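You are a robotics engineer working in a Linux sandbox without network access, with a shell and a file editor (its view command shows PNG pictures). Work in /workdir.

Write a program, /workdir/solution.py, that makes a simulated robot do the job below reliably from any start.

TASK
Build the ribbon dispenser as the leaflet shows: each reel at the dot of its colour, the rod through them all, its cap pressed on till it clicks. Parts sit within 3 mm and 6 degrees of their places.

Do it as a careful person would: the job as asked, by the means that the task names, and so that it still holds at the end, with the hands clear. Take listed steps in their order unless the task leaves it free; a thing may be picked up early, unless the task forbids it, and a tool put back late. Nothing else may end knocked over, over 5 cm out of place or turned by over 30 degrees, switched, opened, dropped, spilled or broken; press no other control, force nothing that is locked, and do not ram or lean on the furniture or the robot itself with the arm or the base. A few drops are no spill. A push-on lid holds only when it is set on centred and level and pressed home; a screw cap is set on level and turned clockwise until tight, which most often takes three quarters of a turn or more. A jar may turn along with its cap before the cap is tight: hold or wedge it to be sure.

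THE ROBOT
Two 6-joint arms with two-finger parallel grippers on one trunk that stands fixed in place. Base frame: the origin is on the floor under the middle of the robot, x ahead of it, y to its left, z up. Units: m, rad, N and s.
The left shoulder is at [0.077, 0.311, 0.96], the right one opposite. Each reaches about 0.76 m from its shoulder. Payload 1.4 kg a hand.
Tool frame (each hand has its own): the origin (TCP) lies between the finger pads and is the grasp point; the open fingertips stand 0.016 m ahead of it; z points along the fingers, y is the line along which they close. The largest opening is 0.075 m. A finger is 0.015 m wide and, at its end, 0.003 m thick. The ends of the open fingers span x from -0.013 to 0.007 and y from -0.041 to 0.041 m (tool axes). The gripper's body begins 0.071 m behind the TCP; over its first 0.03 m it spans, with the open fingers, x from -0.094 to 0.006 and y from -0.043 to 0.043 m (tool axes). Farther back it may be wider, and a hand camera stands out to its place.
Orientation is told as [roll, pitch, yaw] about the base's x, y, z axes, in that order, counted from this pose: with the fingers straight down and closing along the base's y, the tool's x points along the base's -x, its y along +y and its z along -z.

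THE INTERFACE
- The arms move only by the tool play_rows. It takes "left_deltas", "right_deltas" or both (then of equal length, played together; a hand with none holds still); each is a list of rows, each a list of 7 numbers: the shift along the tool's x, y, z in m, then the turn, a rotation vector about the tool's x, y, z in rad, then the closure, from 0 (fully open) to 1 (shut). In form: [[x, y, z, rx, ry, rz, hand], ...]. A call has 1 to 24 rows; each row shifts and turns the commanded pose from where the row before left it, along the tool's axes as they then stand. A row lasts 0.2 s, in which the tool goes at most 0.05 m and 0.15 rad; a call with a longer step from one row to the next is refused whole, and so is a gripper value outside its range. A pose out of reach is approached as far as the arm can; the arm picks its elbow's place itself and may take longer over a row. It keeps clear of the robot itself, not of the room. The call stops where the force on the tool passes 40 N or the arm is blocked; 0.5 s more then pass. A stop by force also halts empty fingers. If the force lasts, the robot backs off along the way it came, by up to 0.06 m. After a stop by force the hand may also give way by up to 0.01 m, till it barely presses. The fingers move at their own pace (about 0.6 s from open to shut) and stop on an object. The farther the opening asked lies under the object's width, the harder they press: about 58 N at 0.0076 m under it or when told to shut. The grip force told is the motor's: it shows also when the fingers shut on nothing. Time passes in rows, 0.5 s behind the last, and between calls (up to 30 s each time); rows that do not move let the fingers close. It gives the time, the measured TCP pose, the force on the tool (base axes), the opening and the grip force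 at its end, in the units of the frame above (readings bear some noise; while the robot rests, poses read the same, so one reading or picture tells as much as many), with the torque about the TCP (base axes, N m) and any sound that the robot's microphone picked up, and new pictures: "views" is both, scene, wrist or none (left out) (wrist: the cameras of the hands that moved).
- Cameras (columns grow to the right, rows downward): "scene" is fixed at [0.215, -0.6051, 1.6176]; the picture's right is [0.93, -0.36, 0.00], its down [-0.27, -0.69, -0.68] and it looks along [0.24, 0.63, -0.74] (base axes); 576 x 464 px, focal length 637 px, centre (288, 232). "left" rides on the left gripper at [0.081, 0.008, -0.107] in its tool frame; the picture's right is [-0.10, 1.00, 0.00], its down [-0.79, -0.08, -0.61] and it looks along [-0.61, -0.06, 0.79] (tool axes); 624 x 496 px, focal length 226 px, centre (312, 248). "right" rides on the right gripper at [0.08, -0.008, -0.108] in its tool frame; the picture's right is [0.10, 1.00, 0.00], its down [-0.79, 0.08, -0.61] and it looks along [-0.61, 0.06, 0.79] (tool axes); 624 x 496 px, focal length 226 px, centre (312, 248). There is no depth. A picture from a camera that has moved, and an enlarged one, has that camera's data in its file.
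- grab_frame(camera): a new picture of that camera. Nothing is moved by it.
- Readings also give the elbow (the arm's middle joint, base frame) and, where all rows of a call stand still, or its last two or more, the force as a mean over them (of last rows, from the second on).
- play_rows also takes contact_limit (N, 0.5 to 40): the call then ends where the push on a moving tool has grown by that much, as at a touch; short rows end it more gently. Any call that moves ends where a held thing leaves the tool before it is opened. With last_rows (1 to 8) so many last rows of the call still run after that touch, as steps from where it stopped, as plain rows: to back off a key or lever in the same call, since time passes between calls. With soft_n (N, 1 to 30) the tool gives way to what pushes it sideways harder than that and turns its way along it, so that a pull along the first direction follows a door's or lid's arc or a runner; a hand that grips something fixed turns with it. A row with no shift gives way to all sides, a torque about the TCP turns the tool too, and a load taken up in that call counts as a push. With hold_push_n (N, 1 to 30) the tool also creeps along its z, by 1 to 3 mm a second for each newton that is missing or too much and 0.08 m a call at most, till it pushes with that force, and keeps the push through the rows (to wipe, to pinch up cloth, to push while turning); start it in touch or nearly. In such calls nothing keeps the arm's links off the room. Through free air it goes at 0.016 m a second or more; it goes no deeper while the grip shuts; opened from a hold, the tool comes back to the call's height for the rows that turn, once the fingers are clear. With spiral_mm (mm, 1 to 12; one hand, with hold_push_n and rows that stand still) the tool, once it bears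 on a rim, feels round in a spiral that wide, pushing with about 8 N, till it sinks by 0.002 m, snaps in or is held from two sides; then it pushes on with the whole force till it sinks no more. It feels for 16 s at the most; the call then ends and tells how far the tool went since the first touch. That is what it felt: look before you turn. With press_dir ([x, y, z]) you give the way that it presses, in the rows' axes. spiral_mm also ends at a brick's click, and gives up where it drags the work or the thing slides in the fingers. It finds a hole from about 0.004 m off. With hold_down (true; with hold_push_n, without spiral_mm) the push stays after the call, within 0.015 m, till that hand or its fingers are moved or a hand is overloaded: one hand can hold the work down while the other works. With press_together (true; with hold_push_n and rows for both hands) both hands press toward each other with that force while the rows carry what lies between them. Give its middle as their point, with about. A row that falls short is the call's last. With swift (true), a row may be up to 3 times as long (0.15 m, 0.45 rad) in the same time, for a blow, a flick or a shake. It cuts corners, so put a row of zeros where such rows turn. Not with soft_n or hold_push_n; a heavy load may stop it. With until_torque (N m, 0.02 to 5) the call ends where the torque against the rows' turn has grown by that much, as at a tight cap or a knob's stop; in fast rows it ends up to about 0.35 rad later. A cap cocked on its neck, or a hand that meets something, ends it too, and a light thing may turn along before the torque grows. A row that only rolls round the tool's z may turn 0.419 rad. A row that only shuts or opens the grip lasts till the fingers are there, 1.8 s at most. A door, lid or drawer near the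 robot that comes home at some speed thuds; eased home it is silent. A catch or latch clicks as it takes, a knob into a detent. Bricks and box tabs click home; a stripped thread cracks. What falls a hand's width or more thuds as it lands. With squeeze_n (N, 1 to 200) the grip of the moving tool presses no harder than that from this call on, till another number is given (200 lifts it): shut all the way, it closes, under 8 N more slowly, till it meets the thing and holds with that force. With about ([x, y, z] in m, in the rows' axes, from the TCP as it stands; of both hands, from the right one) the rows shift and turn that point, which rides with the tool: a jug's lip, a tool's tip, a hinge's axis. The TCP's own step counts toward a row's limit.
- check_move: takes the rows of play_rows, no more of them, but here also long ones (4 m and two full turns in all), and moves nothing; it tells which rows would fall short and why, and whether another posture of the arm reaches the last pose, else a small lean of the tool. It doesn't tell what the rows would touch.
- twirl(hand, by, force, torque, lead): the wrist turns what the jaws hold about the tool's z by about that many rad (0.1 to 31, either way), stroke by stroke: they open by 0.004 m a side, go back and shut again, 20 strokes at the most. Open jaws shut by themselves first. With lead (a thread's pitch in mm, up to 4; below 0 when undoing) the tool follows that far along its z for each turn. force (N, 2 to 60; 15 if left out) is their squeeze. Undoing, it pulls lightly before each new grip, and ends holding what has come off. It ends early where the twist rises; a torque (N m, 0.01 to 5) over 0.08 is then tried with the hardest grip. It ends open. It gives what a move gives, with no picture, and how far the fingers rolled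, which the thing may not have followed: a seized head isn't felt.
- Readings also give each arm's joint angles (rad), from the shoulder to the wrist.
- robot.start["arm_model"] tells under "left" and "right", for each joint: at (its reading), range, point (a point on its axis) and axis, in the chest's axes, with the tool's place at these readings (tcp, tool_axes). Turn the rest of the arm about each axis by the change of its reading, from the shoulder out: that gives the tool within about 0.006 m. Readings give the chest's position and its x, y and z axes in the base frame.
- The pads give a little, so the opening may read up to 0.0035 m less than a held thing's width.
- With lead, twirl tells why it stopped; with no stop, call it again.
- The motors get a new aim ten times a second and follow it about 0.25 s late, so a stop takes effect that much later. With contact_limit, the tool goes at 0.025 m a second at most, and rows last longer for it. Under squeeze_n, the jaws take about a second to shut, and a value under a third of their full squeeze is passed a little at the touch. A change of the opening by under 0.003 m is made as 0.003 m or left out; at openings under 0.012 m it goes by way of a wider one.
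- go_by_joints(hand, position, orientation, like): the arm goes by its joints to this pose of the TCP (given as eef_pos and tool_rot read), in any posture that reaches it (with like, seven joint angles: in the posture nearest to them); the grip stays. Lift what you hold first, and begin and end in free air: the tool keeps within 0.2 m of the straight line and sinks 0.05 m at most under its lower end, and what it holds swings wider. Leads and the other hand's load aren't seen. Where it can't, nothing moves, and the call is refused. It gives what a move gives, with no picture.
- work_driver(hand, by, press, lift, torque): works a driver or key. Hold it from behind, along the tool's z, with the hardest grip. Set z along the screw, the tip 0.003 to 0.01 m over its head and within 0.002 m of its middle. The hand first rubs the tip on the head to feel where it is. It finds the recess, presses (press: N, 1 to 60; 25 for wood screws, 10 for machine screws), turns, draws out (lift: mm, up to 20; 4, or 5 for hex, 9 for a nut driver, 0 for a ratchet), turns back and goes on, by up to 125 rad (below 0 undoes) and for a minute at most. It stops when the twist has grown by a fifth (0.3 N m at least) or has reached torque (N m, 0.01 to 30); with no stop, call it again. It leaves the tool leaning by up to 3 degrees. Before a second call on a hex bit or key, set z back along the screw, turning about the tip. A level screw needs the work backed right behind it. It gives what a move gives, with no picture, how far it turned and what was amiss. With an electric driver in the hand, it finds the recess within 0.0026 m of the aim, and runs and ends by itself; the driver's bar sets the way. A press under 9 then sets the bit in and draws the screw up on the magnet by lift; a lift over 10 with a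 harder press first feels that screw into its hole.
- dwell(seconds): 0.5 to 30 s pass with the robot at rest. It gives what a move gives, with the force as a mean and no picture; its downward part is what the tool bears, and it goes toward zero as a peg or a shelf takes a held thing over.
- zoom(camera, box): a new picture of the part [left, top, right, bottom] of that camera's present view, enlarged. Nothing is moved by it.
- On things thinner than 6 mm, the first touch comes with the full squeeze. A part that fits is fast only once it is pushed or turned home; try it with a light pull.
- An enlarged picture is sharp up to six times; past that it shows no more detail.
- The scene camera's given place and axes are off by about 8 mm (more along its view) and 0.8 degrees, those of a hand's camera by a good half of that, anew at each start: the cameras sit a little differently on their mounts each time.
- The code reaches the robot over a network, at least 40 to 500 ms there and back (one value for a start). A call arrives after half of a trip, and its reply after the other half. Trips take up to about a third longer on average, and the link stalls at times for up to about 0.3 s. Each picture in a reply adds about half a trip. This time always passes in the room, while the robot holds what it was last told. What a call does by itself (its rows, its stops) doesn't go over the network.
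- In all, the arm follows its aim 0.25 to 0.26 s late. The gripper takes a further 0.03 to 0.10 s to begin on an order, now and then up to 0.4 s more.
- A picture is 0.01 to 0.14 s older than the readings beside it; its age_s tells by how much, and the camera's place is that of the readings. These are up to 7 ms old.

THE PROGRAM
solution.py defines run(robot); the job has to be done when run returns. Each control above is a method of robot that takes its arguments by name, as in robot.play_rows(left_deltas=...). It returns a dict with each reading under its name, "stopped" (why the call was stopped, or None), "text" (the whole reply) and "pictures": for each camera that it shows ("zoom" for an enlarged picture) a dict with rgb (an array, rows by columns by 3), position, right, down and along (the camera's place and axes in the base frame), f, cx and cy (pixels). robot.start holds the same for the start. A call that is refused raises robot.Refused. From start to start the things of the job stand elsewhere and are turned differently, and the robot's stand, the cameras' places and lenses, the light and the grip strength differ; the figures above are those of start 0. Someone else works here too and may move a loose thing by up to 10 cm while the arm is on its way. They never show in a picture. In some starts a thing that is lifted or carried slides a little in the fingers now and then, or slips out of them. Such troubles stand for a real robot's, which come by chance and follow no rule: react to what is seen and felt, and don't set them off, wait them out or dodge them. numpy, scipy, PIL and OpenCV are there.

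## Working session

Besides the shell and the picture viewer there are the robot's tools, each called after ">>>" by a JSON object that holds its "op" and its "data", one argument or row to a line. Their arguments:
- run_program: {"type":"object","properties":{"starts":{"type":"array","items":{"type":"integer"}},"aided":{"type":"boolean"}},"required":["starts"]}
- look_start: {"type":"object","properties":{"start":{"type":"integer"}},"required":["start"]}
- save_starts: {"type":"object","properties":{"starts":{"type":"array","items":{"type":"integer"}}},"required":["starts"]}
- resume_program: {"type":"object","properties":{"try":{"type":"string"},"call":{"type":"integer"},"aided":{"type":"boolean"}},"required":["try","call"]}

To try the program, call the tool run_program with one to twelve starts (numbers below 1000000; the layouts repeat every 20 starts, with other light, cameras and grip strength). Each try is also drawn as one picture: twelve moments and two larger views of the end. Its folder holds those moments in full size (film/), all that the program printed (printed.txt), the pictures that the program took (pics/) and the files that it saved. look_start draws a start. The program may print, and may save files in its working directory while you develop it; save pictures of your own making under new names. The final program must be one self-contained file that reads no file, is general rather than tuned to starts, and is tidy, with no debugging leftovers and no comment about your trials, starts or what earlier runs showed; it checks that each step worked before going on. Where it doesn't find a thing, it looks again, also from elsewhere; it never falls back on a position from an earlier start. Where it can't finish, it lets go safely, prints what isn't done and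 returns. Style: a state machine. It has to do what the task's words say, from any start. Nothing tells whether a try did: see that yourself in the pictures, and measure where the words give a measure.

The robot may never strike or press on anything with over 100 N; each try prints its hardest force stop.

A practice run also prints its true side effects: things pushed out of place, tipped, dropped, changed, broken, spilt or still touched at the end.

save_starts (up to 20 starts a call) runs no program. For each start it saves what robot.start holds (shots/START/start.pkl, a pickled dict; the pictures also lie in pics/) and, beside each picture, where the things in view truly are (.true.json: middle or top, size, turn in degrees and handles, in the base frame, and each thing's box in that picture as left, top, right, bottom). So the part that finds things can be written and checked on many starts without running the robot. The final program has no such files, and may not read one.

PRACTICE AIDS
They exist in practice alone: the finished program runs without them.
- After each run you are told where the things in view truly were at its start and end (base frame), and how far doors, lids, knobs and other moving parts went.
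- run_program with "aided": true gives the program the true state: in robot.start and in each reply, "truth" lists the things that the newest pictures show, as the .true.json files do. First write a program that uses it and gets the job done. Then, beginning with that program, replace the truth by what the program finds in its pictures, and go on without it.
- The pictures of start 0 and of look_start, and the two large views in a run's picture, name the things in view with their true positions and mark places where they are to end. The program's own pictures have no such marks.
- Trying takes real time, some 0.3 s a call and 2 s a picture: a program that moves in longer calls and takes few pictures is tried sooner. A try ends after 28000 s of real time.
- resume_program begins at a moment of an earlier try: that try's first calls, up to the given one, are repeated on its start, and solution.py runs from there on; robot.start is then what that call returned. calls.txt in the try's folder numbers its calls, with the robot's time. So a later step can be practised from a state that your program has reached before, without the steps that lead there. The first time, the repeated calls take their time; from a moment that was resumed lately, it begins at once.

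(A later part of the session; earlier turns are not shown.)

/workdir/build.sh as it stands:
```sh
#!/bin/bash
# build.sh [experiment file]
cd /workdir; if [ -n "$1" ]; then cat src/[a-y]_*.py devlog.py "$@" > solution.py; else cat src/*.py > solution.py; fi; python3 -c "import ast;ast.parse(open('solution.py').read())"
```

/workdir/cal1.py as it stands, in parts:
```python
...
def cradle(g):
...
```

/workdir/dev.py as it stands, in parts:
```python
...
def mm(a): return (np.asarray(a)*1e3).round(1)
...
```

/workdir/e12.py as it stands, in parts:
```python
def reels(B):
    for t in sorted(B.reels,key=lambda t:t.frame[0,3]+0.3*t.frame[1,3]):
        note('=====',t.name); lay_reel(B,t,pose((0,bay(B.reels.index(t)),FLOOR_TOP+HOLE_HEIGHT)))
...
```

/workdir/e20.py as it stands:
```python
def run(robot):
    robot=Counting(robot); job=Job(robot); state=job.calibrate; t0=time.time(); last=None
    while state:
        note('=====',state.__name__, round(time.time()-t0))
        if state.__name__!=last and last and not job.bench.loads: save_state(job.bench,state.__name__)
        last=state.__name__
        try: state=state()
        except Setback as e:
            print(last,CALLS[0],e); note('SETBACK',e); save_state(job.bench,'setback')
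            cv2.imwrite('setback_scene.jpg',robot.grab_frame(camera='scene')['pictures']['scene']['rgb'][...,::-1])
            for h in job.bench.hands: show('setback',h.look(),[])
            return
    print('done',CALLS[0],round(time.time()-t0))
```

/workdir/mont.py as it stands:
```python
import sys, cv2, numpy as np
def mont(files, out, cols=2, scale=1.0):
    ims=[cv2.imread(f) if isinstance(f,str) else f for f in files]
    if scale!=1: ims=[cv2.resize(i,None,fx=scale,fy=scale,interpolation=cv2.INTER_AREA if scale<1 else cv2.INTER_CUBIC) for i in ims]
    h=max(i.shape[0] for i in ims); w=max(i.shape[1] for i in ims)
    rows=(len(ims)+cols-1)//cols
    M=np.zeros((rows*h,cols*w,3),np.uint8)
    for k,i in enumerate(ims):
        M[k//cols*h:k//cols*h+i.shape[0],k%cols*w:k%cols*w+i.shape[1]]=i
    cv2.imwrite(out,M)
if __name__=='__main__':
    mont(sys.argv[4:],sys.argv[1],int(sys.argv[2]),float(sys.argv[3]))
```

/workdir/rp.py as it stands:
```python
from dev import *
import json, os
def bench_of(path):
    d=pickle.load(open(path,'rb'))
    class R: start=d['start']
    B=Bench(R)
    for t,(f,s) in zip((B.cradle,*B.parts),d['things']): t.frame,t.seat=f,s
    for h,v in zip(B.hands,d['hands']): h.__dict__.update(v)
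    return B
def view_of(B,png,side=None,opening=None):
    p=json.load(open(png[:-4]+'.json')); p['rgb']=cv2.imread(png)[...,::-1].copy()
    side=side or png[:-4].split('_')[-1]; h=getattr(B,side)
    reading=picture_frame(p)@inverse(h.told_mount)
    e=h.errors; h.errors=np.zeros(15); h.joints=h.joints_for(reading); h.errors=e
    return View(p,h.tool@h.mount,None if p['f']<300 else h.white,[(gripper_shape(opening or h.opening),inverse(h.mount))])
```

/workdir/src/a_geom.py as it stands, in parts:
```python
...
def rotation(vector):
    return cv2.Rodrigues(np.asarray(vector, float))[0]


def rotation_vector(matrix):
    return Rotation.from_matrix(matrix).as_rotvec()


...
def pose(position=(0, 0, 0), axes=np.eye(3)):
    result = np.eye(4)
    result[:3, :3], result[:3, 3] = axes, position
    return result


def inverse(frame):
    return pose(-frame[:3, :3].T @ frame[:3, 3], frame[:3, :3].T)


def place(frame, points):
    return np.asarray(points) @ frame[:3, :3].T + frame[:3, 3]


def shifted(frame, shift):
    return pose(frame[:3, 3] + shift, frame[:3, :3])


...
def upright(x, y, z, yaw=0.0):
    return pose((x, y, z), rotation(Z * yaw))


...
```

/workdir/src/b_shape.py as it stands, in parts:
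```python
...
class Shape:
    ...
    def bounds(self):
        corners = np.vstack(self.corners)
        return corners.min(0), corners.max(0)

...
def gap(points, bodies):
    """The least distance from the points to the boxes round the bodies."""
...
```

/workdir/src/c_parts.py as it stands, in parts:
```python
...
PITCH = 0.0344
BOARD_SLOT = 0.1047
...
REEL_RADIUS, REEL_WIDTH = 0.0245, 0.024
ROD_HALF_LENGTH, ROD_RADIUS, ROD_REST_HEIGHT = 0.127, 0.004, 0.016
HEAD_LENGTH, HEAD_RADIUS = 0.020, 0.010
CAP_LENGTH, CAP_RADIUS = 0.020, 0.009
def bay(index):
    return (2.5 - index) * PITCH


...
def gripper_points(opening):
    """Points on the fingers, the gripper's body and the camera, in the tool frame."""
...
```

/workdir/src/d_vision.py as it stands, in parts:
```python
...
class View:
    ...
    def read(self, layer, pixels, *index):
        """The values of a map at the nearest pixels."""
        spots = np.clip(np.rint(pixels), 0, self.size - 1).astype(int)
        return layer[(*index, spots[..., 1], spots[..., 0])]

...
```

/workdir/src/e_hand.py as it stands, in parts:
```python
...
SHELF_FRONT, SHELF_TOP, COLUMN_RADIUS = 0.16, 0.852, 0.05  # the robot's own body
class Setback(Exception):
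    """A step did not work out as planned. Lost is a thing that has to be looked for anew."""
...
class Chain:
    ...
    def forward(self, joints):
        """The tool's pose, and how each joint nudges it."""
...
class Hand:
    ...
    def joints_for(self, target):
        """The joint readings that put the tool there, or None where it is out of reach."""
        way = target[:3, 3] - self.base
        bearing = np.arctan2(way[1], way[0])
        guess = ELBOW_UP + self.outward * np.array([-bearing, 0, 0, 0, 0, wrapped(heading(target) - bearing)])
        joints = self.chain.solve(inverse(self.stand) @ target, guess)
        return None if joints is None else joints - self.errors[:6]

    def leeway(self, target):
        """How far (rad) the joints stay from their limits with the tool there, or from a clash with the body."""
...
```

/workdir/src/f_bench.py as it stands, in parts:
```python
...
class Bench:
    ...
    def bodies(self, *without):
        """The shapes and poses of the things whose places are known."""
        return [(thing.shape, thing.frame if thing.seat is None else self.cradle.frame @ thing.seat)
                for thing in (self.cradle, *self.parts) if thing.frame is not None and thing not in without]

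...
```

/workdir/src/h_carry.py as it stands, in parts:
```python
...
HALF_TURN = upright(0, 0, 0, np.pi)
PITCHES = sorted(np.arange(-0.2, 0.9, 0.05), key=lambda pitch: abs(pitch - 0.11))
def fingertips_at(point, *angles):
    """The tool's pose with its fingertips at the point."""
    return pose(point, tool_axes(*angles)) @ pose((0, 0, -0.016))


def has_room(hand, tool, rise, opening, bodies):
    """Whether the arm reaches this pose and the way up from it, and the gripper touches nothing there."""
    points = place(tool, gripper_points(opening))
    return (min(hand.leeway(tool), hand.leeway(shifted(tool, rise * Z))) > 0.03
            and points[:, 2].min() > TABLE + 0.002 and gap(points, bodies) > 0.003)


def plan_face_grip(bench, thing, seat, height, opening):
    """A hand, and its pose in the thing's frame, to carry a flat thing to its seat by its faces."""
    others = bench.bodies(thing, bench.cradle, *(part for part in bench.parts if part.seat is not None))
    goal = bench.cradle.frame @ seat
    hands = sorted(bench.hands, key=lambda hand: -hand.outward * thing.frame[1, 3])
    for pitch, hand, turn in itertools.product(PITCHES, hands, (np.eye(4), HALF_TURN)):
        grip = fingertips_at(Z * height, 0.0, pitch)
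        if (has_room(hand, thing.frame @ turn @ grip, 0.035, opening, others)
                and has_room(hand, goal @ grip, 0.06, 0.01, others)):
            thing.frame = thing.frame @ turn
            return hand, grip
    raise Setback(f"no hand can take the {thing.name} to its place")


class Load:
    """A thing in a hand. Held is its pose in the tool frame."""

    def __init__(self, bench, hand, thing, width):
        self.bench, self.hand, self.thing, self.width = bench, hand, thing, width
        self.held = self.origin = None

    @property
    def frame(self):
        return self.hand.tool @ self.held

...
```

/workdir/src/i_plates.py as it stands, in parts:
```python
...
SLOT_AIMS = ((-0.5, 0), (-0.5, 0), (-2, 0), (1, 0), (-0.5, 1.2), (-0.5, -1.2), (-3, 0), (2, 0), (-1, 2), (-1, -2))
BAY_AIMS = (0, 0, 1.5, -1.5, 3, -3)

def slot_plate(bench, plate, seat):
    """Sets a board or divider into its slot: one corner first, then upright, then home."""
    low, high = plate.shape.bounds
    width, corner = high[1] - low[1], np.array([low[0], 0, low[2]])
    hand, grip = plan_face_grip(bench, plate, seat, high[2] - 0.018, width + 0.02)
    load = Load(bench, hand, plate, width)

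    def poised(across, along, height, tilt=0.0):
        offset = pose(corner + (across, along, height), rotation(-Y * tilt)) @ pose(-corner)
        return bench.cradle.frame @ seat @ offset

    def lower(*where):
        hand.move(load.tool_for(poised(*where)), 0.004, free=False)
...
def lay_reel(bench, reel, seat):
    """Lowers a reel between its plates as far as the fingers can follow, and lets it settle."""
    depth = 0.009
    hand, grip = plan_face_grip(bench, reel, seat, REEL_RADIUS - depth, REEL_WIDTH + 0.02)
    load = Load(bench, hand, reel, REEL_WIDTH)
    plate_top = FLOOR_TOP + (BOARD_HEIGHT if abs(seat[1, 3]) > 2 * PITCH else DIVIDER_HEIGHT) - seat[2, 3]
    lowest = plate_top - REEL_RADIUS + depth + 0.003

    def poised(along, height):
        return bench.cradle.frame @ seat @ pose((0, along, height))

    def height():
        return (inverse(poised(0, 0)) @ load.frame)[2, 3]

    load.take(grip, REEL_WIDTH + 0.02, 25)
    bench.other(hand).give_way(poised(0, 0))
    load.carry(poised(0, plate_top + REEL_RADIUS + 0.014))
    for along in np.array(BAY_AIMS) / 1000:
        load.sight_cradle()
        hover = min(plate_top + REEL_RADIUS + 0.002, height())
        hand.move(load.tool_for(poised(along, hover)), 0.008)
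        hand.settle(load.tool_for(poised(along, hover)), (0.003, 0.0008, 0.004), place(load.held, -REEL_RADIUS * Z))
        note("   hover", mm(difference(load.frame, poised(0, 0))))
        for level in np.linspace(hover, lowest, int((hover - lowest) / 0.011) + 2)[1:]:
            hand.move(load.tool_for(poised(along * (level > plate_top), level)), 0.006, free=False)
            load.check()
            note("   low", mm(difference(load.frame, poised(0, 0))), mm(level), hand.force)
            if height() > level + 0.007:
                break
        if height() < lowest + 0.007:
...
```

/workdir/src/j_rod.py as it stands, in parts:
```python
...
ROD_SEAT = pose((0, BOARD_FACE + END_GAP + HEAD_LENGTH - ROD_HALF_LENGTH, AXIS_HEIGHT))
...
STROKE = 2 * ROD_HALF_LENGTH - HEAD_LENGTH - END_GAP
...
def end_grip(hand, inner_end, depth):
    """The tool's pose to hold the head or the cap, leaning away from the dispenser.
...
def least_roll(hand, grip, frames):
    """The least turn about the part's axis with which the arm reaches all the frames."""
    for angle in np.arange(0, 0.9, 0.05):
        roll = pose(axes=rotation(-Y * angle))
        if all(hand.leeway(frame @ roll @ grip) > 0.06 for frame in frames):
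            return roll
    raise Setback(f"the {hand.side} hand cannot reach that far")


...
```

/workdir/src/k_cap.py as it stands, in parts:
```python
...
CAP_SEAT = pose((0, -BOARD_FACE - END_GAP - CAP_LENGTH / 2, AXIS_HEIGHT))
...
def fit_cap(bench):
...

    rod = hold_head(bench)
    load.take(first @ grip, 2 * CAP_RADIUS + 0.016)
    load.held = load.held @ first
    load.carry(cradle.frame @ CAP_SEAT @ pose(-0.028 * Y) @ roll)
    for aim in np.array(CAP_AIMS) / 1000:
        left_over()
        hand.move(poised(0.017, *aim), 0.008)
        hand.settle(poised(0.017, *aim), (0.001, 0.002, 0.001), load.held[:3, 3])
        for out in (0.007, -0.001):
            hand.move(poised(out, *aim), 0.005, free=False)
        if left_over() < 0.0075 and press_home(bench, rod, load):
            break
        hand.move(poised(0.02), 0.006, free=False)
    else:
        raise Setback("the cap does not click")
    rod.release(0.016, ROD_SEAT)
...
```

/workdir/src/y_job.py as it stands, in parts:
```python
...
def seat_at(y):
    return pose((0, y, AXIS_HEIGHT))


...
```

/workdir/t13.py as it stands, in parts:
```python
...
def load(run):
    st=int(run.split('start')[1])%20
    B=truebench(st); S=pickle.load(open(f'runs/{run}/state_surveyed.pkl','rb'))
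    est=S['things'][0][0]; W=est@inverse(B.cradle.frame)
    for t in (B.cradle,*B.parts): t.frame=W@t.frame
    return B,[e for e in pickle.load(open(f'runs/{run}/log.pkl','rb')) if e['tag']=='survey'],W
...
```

```bash
cd /workdir && cat dev.py && cat > t27.py <<'EOF'
from rp import *
import glob
for f in sorted(glob.glob('runs/031_start*/state_fit_boards.pkl')):
    B=bench_of(f); out=[]
    def plan(th,y,h,op):
        hand,g=plan_face_grip(B,th,seat_at(y),h,op); th.seat=seat_at(y); out.append(f"{th.name[:3]}:{hand.side[0]}{np.arctan2(g[0,2],-g[2,2]):.2f}")
    try:
        for th,y in zip(sorted(B.boards,key=lambda t:-t.frame[1,3]),(BOARD_SLOT,-BOARD_SLOT)): plan(th,y,th.shape.bounds[1][2]-.018,.029)
        for th,y in zip(sorted(B.dividers,key=lambda t:t.frame[:2,3]@(1,-.3)),PITCH*np.arange(-2,3)): plan(th,y,th.shape.bounds[1][2]-.018,.026)
        for th in sorted(B.reels,key=lambda t:t.frame[:2,3]@(1,.3)): plan(th,bay(B.reels.index(th)),REEL_RADIUS-.009,.044)
        ang=lambda R:round(float(np.linalg.norm(rotation_vector(R[:3,:3]))),2)
        g=end_grip(B.left,ROD_HALF_LENGTH-HEAD_LENGTH,.007); out+=['rod',ang(least_roll(B.left,g,[B.rod.frame,shifted(B.rod.frame,.04*Z)])),ang(least_roll(B.left,g,[B.cradle.frame@ROD_SEAT@pose(o*Y) for o in (0,STROKE+.03)]))]
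        g=end_grip(B.right,CAP_LENGTH/2,.0055); out+=['cap',ang(least_roll(B.right,g,[B.cap.frame,shifted(B.cap.frame,.04*Z)])),ang(least_roll(B.right,g,[B.cradle.frame@CAP_SEAT@pose(-o*Y) for o in (0,.04)]))]
    except Setback as e: out.append(str(e))
    print(f.split('/')[1][9:],*out)
EOF
./build.sh e20.py && python3 t27.py
```

```text
import glob,pickle,sys,time
for f in sorted(glob.glob('/workdir/src/[a-y]_*.py')): exec(compile(open(f).read(),f,'exec'))
from mont import mont
np.set_printoptions(precision=2,suppress=True,linewidth=200)
def overlay(v,bodies,others=(),k=2,crop=None):
    im=cv2.resize(v.rgb[...,::-1],None,fx=k,fy=k,interpolation=cv2.INTER_CUBIC)
    for j,(sh,T) in enumerate(bodies):
        for p in visible_edges(sh,T,v,[b for i,b in enumerate(bodies) if i!=j]+list(others))[1]: cv2.circle(im,tuple(np.round((p+0.5)*k-0.5).astype(int)),1,[(0,255,0),(255,0,255),(255,255,0)][j%3],-1)
    return im if crop is None else im[crop[1]*k:crop[3]*k,crop[0]*k:crop[2]*k]
def rpy2R(r): return Rotation.from_euler('xyz',r).as_matrix()@np.diag([-1.,1,-1])

def note(*a): print(*a)
def mm(a): return (np.asarray(a)*1e3).round(1)
def show(*a,**k): pass
def logview(e): return View(e['picture'],e['frame'],e['white'],[(gripper_shape(e['opening']),inverse(e['mount']))])
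def keep(*a): pass
def unkeep(path):
    d=pickle.load(open(path,'rb'))
    def sh(x): s=Shape.__new__(Shape); s.__dict__.update(x); return s
    vs=[View(dict(rgb=v['rgb'],f=v['focal'],cx=v['centre'][0]+.5,cy=v['centre'][1]+.5),v['frame'],v['white'],[(sh(s),f) for s,f in b]) for v,b in d['views']]
    return sh(d['shape']),d['guess'],d['spread'],vs,[(sh(s),f) for s,f in d['others']],d['reach']
0 end:l0.45 end:r0.60 div:r0.40 div:r0.50 div:r0.55 div:r0.70 div:r0.80 ora:l0.30 pur:l0.65 gre:l0.45 blu:l0.55 red:l0.25 yel:l0.35 rod 0.0 0.15 cap 0.4 0.0
1 end:l0.20 end:r0.20 div:r0.10 div:r0.10 div:r0.20 div:r0.35 div:r0.45 ora:l0.10 pur:l0.50 gre:l0.25 blu:l0.35 red:l0.10 yel:l0.20 rod 0.0 0.0 cap 0.0 0.0
12 end:l0.10 end:r0.10 div:r0.10 div:r0.10 div:r0.10 div:r0.10 div:r0.20 ora:l0.10 no hand can take the purple reel to its place
13 end:l0.10 end:r0.10 div:r0.10 div:r0.10 div:r0.10 div:r0.10 div:r0.10 ora:l0.10 no hand can take the purple reel to its place
14 end:l0.10 end:r0.10 div:r0.10 div:r0.10 div:r0.10 div:r0.10 div:r0.15 ora:l0.10 no hand can take the purple reel to its place
15 end:l0.15 end:r0.30 div:r0.20 div:r0.30 div:r0.40 div:r0.50 div:r0.65 ora:l0.10 pur:l0.40 gre:l0.15 blu:l0.25 red:l0.10 yel:l0.10 rod 0.0 0.0 cap 0.05 0.0
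2 end:l0.10 end:r0.10 div:r0.10 div:r0.10 div:r0.10 div:r0.10 div:r0.10 ora:l0.10 pur:l0.10 gre:l0.10 blu:l0.10 red:l0.10 yel:l0.10 rod 0.0 0.0 cap 0.0 0.0
4 end:l0.10 end:r0.10 div:r0.10 div:r0.10 div:r0.10 div:r0.15 div:r0.30 ora:l0.10 pur:l0.10 gre:l0.10 blu:l0.10 red:l0.10 yel:l0.10 rod 0.0 0.0 cap 0.0 0.0
5 end:l0.10 end:r0.25 div:r0.10 div:r0.10 div:r0.25 div:r0.35 div:r0.50 ora:l0.10 pur:l0.40 gre:l0.15 blu:l0.25 red:l0.10 yel:l0.10 rod 0.0 0.0 cap 0.0 0.0
6 end:l0.10 end:r0.10 div:r0.10 div:r0.10 div:r0.10 div:r0.15 div:r0.30 ora:l0.10 pur:l0.25 gre:l0.10 blu:l0.15 red:l0.10 yel:l0.10 rod 0.0 0.0 cap 0.0 0.0
8 end:l0.10 end:r0.10 div:r0.10 div:r0.10 div:r0.10 div:r0.10 div:r0.10 ora:l0.10 no hand can take the purple reel to its place
9 end:l0.10 end:r0.10 div:r0.10 div:r0.10 div:r0.10 div:r0.10 div:r0.20 ora:l0.10 pur:l0.15 gre:l0.10 blu:l0.10 red:l0.10 yel:l0.10 rod 0.0 0.0 cap 0.0 0.0
```

```bash
cd /workdir && cat > t28.py <<'EOF'
from rp import *
for st in (12,14,8,2):
    B=bench_of(f'runs/031_start{st}/state_fit_reels.pkl') if st!=13 else None
    th=B.reels[5]; B.reels[1].seat=seat_at(bay(1)); h=B.left
    others = B.bodies(th, B.cradle, *(p for p in B.parts if p.seat is not None))
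    print(st, mm(th.frame[:3,3]), mm(h.errors[:9]), mm(h.base))
    for pitch in (-0.2,-0.1,0,0.1,0.2):
        tool=upright(*th.frame[:3,3])@fingertips_at(Z*(REEL_RADIUS-.009),0,pitch)
        o=[]
        for t in (tool,shifted(tool,.035*Z)):
            j=h.joints_for(t); rd=h.chain.forward(j)[0]; x,y,z=place(rd,gripper_points(.045)).T; low,high=h.chain.limits.T
            o+=[mm(rd[:3,3]),'shelf',mm(np.maximum(x-SHELF_FRONT,z-SHELF_TOP).min()),'col',mm((np.hypot(x-h.base[0],y-h.base[1])-COLUMN_RADIUS).min()),'jl',round(min((j-low).min(),(high-j).min()),2)]
        goal=B.cradle.frame@seat_at(bay(5))@fingertips_at(Z*(REEL_RADIUS-.009),0,pitch)
        print('  ',pitch,*o,'gap',mm(gap(place(tool,gripper_points(.044)),others)),'goal',round(h.leeway(goal),2),round(h.leeway(shifted(goal,.06*Z)),2))
EOF
python3 t28.py; sed -n '418,428p' runs/031_start8/notes.txt | head -0; grep -n -A14 "^\[420\] REPLY" runs/031_start8/notes.txt | cut -c1-140; grep -B4 "^\[420\] REPLY" runs/031_start8/notes.txt | cut -c1-140
```

```text
12 [309.4 320.5 764.5] [ 16.9  12.1 -24.9 -62.2 -55.   19.4 -15.5  32.1  -0.5] [ 60.  300.1 919.2]
   -0.2 [306.1 302.4 801.1] shelf 64.1 col 110.3 jl 0.62 [306.5 302.6 835.6] shelf 93.6 col 110.8 jl 0.5 gap 21.2 goal -1.0 -1.0
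   -0.1 [303.6 302.4 799.4] shelf 53.2 col 96.8 jl 0.75 [304.1 302.7 833.9] shelf 82.6 col 97.3 jl 0.62 gap 21.5 goal -1.0 -1.0
   0 [301.4 302.5 797.6] shelf 41.0 col 84.3 jl 0.87 [301.9 302.7 832. ] shelf 72.5 col 84.8 jl 0.73 gap 21.9 goal -1.0 -1.0
   0.1 [299.3 302.5 795.5] shelf 27.6 col 71.8 jl 0.77 [299.9 302.7 829.9] shelf 62.0 col 72.4 jl 0.83 gap 22.2 goal -1.0 -1.0
   0.2 [297.4 302.6 793.3] shelf 13.3 col 56.2 jl 0.66 [298.  302.8 827.7] shelf 47.6 col 56.8 jl 0.72 gap 22.4 goal -0.31 -1.0
14 [303.  272.7 764.5] [-23.3  15.4  -7.1   2.2  -6.8  22.2  -2.1  17.6   3. ] [ 60.  300.1 919.2]
   -0.2 [306.5 250.7 793.3] shelf 50.3 col 103.2 jl 0.74 [306.5 250.9 828.2] shelf 81.3 col 103.1 jl 0.61 gap 23.3 goal -1.0 -1.0
   -0.1 [304.9 250.7 793.5] shelf 40.2 col 91.1 jl 0.86 [304.9 251.  828.3] shelf 73.2 col 91.1 jl 0.72 gap 23.5 goal -1.0 -1.0
   0 [303.3 250.8 793.5] shelf 29.2 col 80.0 jl 0.82 [303.3 251.  828.3] shelf 64.0 col 80.0 jl 0.83 gap 23.3 goal -1.0 -1.0
   0.1 [301.7 250.8 793.3] shelf 17.0 col 64.6 jl 0.72 [301.6 251.1 828.1] shelf 51.8 col 64.5 jl 0.77 gap 23.2 goal -1.0 -1.0
   0.2 [300.1 250.9 793. ] shelf 8.4 col 50.4 jl 0.61 [300.1 251.1 827.8] shelf 38.7 col 50.4 jl 0.67 gap 23.0 goal -0.27 -1.0
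8 [263.6 271.2 764.5] [  6.6  10.7  -8.9 -10.5  15.   29.3   5.   20.2   1.5] [ 59.9 299.8 919.2]
   -0.2 [256.8 251.8 795.5] shelf 45.6 col 54.8 jl 0.81 [256.9 251.8 830.3] shelf 76.5 col 54.8 jl 0.67 gap 22.0 goal -1.0 -1.0
   -0.1 [255.  251.8 795.3] shelf 39.2 col 42.6 jl 0.73 [255.1 251.9 830.1] shelf 71.9 col 42.7 jl 0.76 gap 22.3 goal -1.0 -1.0
   0 [253.3 251.9 794.9] shelf 31.7 col 31.5 jl 0.63 [253.4 251.9 829.6] shelf 66.1 col 31.6 jl 0.69 gap 22.7 goal -1.0 -1.0
   0.1 [251.6 252.  794.3] shelf 20.1 col 16.8 jl 0.53 [251.7 252.  829. ] shelf 54.8 col 16.9 jl 0.59 gap 22.6 goal -0.07 -1.0
   0.2 [250.  252.1 793.5] shelf 6.9 col 2.7 jl 0.43 [250.1 252.1 828.2] shelf 41.6 col 2.8 jl 0.5 gap 22.5 goal 0.14 -0.08
2 [261.5 327.1 764.5] [ 21.9   9.6  -2.4 -24.2  61.8 -18.6   0.5  22.3   0.7] [ 59.9 299.9 918.9]
   -0.2 [257.8 297.2 796.1] shelf 45.6 col 55.9 jl 0.79 [258.  297.4 831. ] shelf 76.3 col 56.2 jl 0.65 gap 22.3 goal -1.0 -1.0
   -0.1 [255.9 297.1 795.7] shelf 39.0 col 43.5 jl 0.73 [256.2 297.4 830.7] shelf 71.5 col 43.8 jl 0.74 gap 22.5 goal -0.12 -1.0
   0 [254.2 297.1 795.2] shelf 31.3 col 32.1 jl 0.63 [254.4 297.3 830.1] shelf 65.7 col 32.4 jl 0.69 gap 22.9 goal 0.13 -0.09
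   0.1 [252.4 297.  794.5] shelf 20.1 col 18.5 jl 0.53 [252.7 297.3 829.4] shelf 55.0 col 18.8 jl 0.59 gap 22.8 goal 0.31 0.14
   0.2 [250.8 297.  793.7] shelf 6.7 col 4.1 jl 0.43 [251.1 297.2 828.6] shelf 41.6 col 4.4 jl 0.5 gap 22.6 goal 0.46 0.29
253:[420] REPLY play_rows left hand out of reach, approached as far as the arm can: row 9 (row 9: the arm would meet the robot's body; short
254-[421] REPLY play_rows left hand out of reach, approached as far as the arm can: row 2 (row 2: the arm would meet the robot's body; short
255-[422] inspect purple reel 0.86 184 [ 1.5 -0.7 -1.7  1.3 -0.1 -0.2]
256-[425] REPLY play_rows left hand out of reach, approached as far as the arm can: row 5 (row 5: the arm would meet the robot's body; short
257-[426] REPLY play_rows left hand out of reach, approached as far as the arm can: row 4 (row 4: the arm would meet the robot's body; short
258-[427] REPLY play_rows left hand out of reach, approached as far as the arm can: row 9 (row 9: the arm would meet the robot's body; short
259-[431] SETBACK the purple reel is not between the fingers
260-[431] STATE setback
[415]    low [-0.3 -0.9 12.  -2.2 -3.3 -1.7] 9.8 [-0.2 -0.7  1.8]
[418] close view left 0.91 414 [ 0.8  0.4  0.7 -2.8 -0.   1.9]
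[418]    offset orange reel 0.93 184 [ 1.4 -1.4 -2.1  5.1  0.6  1.1]
[418] ===== fit_reels 845
[420] REPLY play_rows left hand out of reach, approached as far as the arm can: row 9 (row 9: the arm would meet the robot's body; short by 
```

```bash
cd /workdir && cat > ed.py <<'EOF'
def sub(path, old, new, count=1):
    s=open(path).read()
    assert old in s, (path, old[:70])
    open(path,'w').write(s.replace(old,new,count))
def cut(path, start, end, new):
    s=open(path).read(); a=s.index(start); b=s.index(end,a) if end else len(s)
    open(path,'w').write(s[:a]+new+s[b:])
EOF
python3 - <<'EOF'
from ed import *
cut('src/h_carry.py','def plan_face_grip','class Load','''def rolled(angle):
    """A turn about a part's axis that tips the hand on it away from the robot."""
    return pose(axes=rotation(-Y * angle))


def plan_face_grip(bench, thing, seat, height, opening, rolls=(0.0,)):
    """A hand, its pose in the thing's frame and the thing's roll, to carry it to its seat by its faces."""
    others = bench.bodies(thing, bench.cradle, *(part for part in bench.parts if part.seat is not None))
    goal = bench.cradle.frame @ seat
    hands = sorted(bench.hands, key=lambda hand: -hand.outward * thing.frame[1, 3])
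    for pitch, hand, turn in itertools.product(PITCHES, hands, (np.eye(4), HALF_TURN)):
        grip = fingertips_at(Z * height, 0.0, pitch)
        if has_room(hand, thing.frame @ turn @ grip, 0.035, opening, others):
            for roll in map(rolled, rolls):
                if has_room(hand, goal @ roll @ grip, 0.06, 0.01, others):
                    thing.frame = thing.frame @ turn
                    return hand, grip, roll
    raise Setback(f"no hand can take the {thing.name} to its place")


''')
sub('src/i_plates.py','hand, grip = plan_face_grip(bench, plate,','hand, grip, _ = plan_face_grip(bench, plate,')
sub('src/i_plates.py','hand, grip = plan_face_grip(bench, reel, seat, REEL_RADIUS - depth, REEL_WIDTH + 0.02)','hand, grip, roll = plan_face_grip(bench, reel, seat, REEL_RADIUS - depth, REEL_WIDTH + 0.02, REEL_ROLLS)')
sub('src/i_plates.py','BAY_AIMS =','REEL_ROLLS = (0.0, 0.1, -0.1, 0.2, -0.2, 0.3, -0.3)\nBAY_AIMS =')
sub('src/i_plates.py','''        return bench.cradle.frame @ seat @ pose((0, along, height))

    def height():
        return (inverse(poised(0, 0)) @ load.frame)[2, 3]''','''        return bench.cradle.frame @ seat @ pose((0, along, height)) @ roll

    def height():
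        return (inverse(bench.cradle.frame @ seat) @ load.frame)[2, 3]''')
sub('src/i_plates.py','place(load.held, -REEL_RADIUS * Z))','load.held[:3, 3])')
cut('src/j_rod.py','    for angle in np.arange(0, 0.9, 0.05):\n        roll','        if all(','    for roll in map(rolled, np.arange(0, 0.9, 0.05)):\n')
sub('t27.py','def plan(th,y,h,op):\n        hand,g=plan_face_grip(B,th,seat_at(y),h,op);','def plan(th,y,h,op):\n        hand,g,r=plan_face_grip(B,th,seat_at(y),h,op,REEL_ROLLS if "reel" in th.name else (0.,));')
sub('t27.py','-g[2,2]):.2f}','-g[2,2]):.2f}{-r[0,2]:+.1f}')
EOF
./build.sh e20.py && python3 t27.py | sed 's/[+-]0.0//g' | cut -c1-220
```

```text
0 end:l0.45 end:r0.60 div:r0.40 div:r0.50 div:r0.55 div:r0.70 div:r0.80 ora:l0.10+0.2 pur:l0.35+0.3 gre:l0.15+0.3 blu:l0.25+0.3 red:l0.10+0.2 yel:l0.10+0.3 rod 0.0 0.15 cap 0.4 0.0
1 end:l0.20 end:r0.20 div:r0.10 div:r0.10 div:r0.20 div:r0.35 div:r0.45 ora:l0.10 pur:l0.15+0.3 gre:l0.10+0.2 blu:l0.10+0.3 red:l0.10 yel:l0.10+0.1 rod 0.0 0.0 cap 0.0 0.0
12 end:l0.10 end:r0.10 div:r0.10 div:r0.10 div:r0.10 div:r0.10 div:r0.20 ora:l0.10 pur:l0.10+0.3 gre:l0.10 blu:l0.10+0.2 red:l0.10 yel:l0.10 rod 0.0 0.0 cap 0.0 0.0
13 end:l0.10 end:r0.10 div:r0.10 div:r0.10 div:r0.10 div:r0.10 div:r0.10 ora:l0.10 pur:l0.10+0.3 gre:l0.10 blu:l0.10+0.1 red:l0.10 yel:l0.10 rod 0.0 0.0 cap 0.0 0.0
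14 end:l0.10 end:r0.10 div:r0.10 div:r0.10 div:r0.10 div:r0.10 div:r0.15 ora:l0.10 pur:l0.10+0.3 gre:l0.10 blu:l0.10+0.2 red:l0.10 yel:l0.10 rod 0.0 0.0 cap 0.0 0.0
15 end:l0.15 end:r0.30 div:r0.20 div:r0.30 div:r0.40 div:r0.50 div:r0.65 ora:l0.10 pur:l0.10+0.3 gre:l0.10+0.1 blu:l0.10+0.2 red:l0.10 yel:l0.10 rod 0.0 0.0 cap 0.05 0.0
2 end:l0.10 end:r0.10 div:r0.10 div:r0.10 div:r0.10 div:r0.10 div:r0.10 ora:l0.10 pur:l0.10 gre:l0.10 blu:l0.10 red:l0.10 yel:l0.10 rod 0.0 0.0 cap 0.0 0.0
4 end:l0.10 end:r0.10 div:r0.10 div:r0.10 div:r0.10 div:r0.15 div:r0.30 ora:l0.10 pur:l0.10 gre:l0.10 blu:l0.10 red:l0.10 yel:l0.10 rod 0.0 0.0 cap 0.0 0.0
5 end:l0.10 end:r0.25 div:r0.10 div:r0.10 div:r0.25 div:r0.35 div:r0.50 ora:l0.10 pur:l0.10+0.3 gre:l0.10+0.1 blu:l0.10+0.2 red:l0.10 yel:l0.10 rod 0.0 0.0 cap 0.0 0.0
6 end:l0.10 end:r0.10 div:r0.10 div:r0.10 div:r0.10 div:r0.15 div:r0.30 ora:l0.10 pur:l0.10+0.2 gre:l0.10 blu:l0.10+0.1 red:l0.10 yel:l0.10 rod 0.0 0.0 cap 0.0 0.0
8 end:l0.10 end:r0.10 div:r0.10 div:r0.10 div:r0.10 div:r0.10 div:r0.10 ora:l0.10 pur:l0.10+0.2 gre:l0.10 blu:l0.10 red:l0.10 yel:l0.10 rod 0.0 0.0 cap 0.0 0.0
9 end:l0.10 end:r0.10 div:r0.10 div:r0.10 div:r0.10 div:r0.10 div:r0.20 ora:l0.10 pur:l0.10+0.1 gre:l0.10 blu:l0.10 red:l0.10 yel:l0.10 rod 0.0 0.0 cap 0.0 0.0
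```

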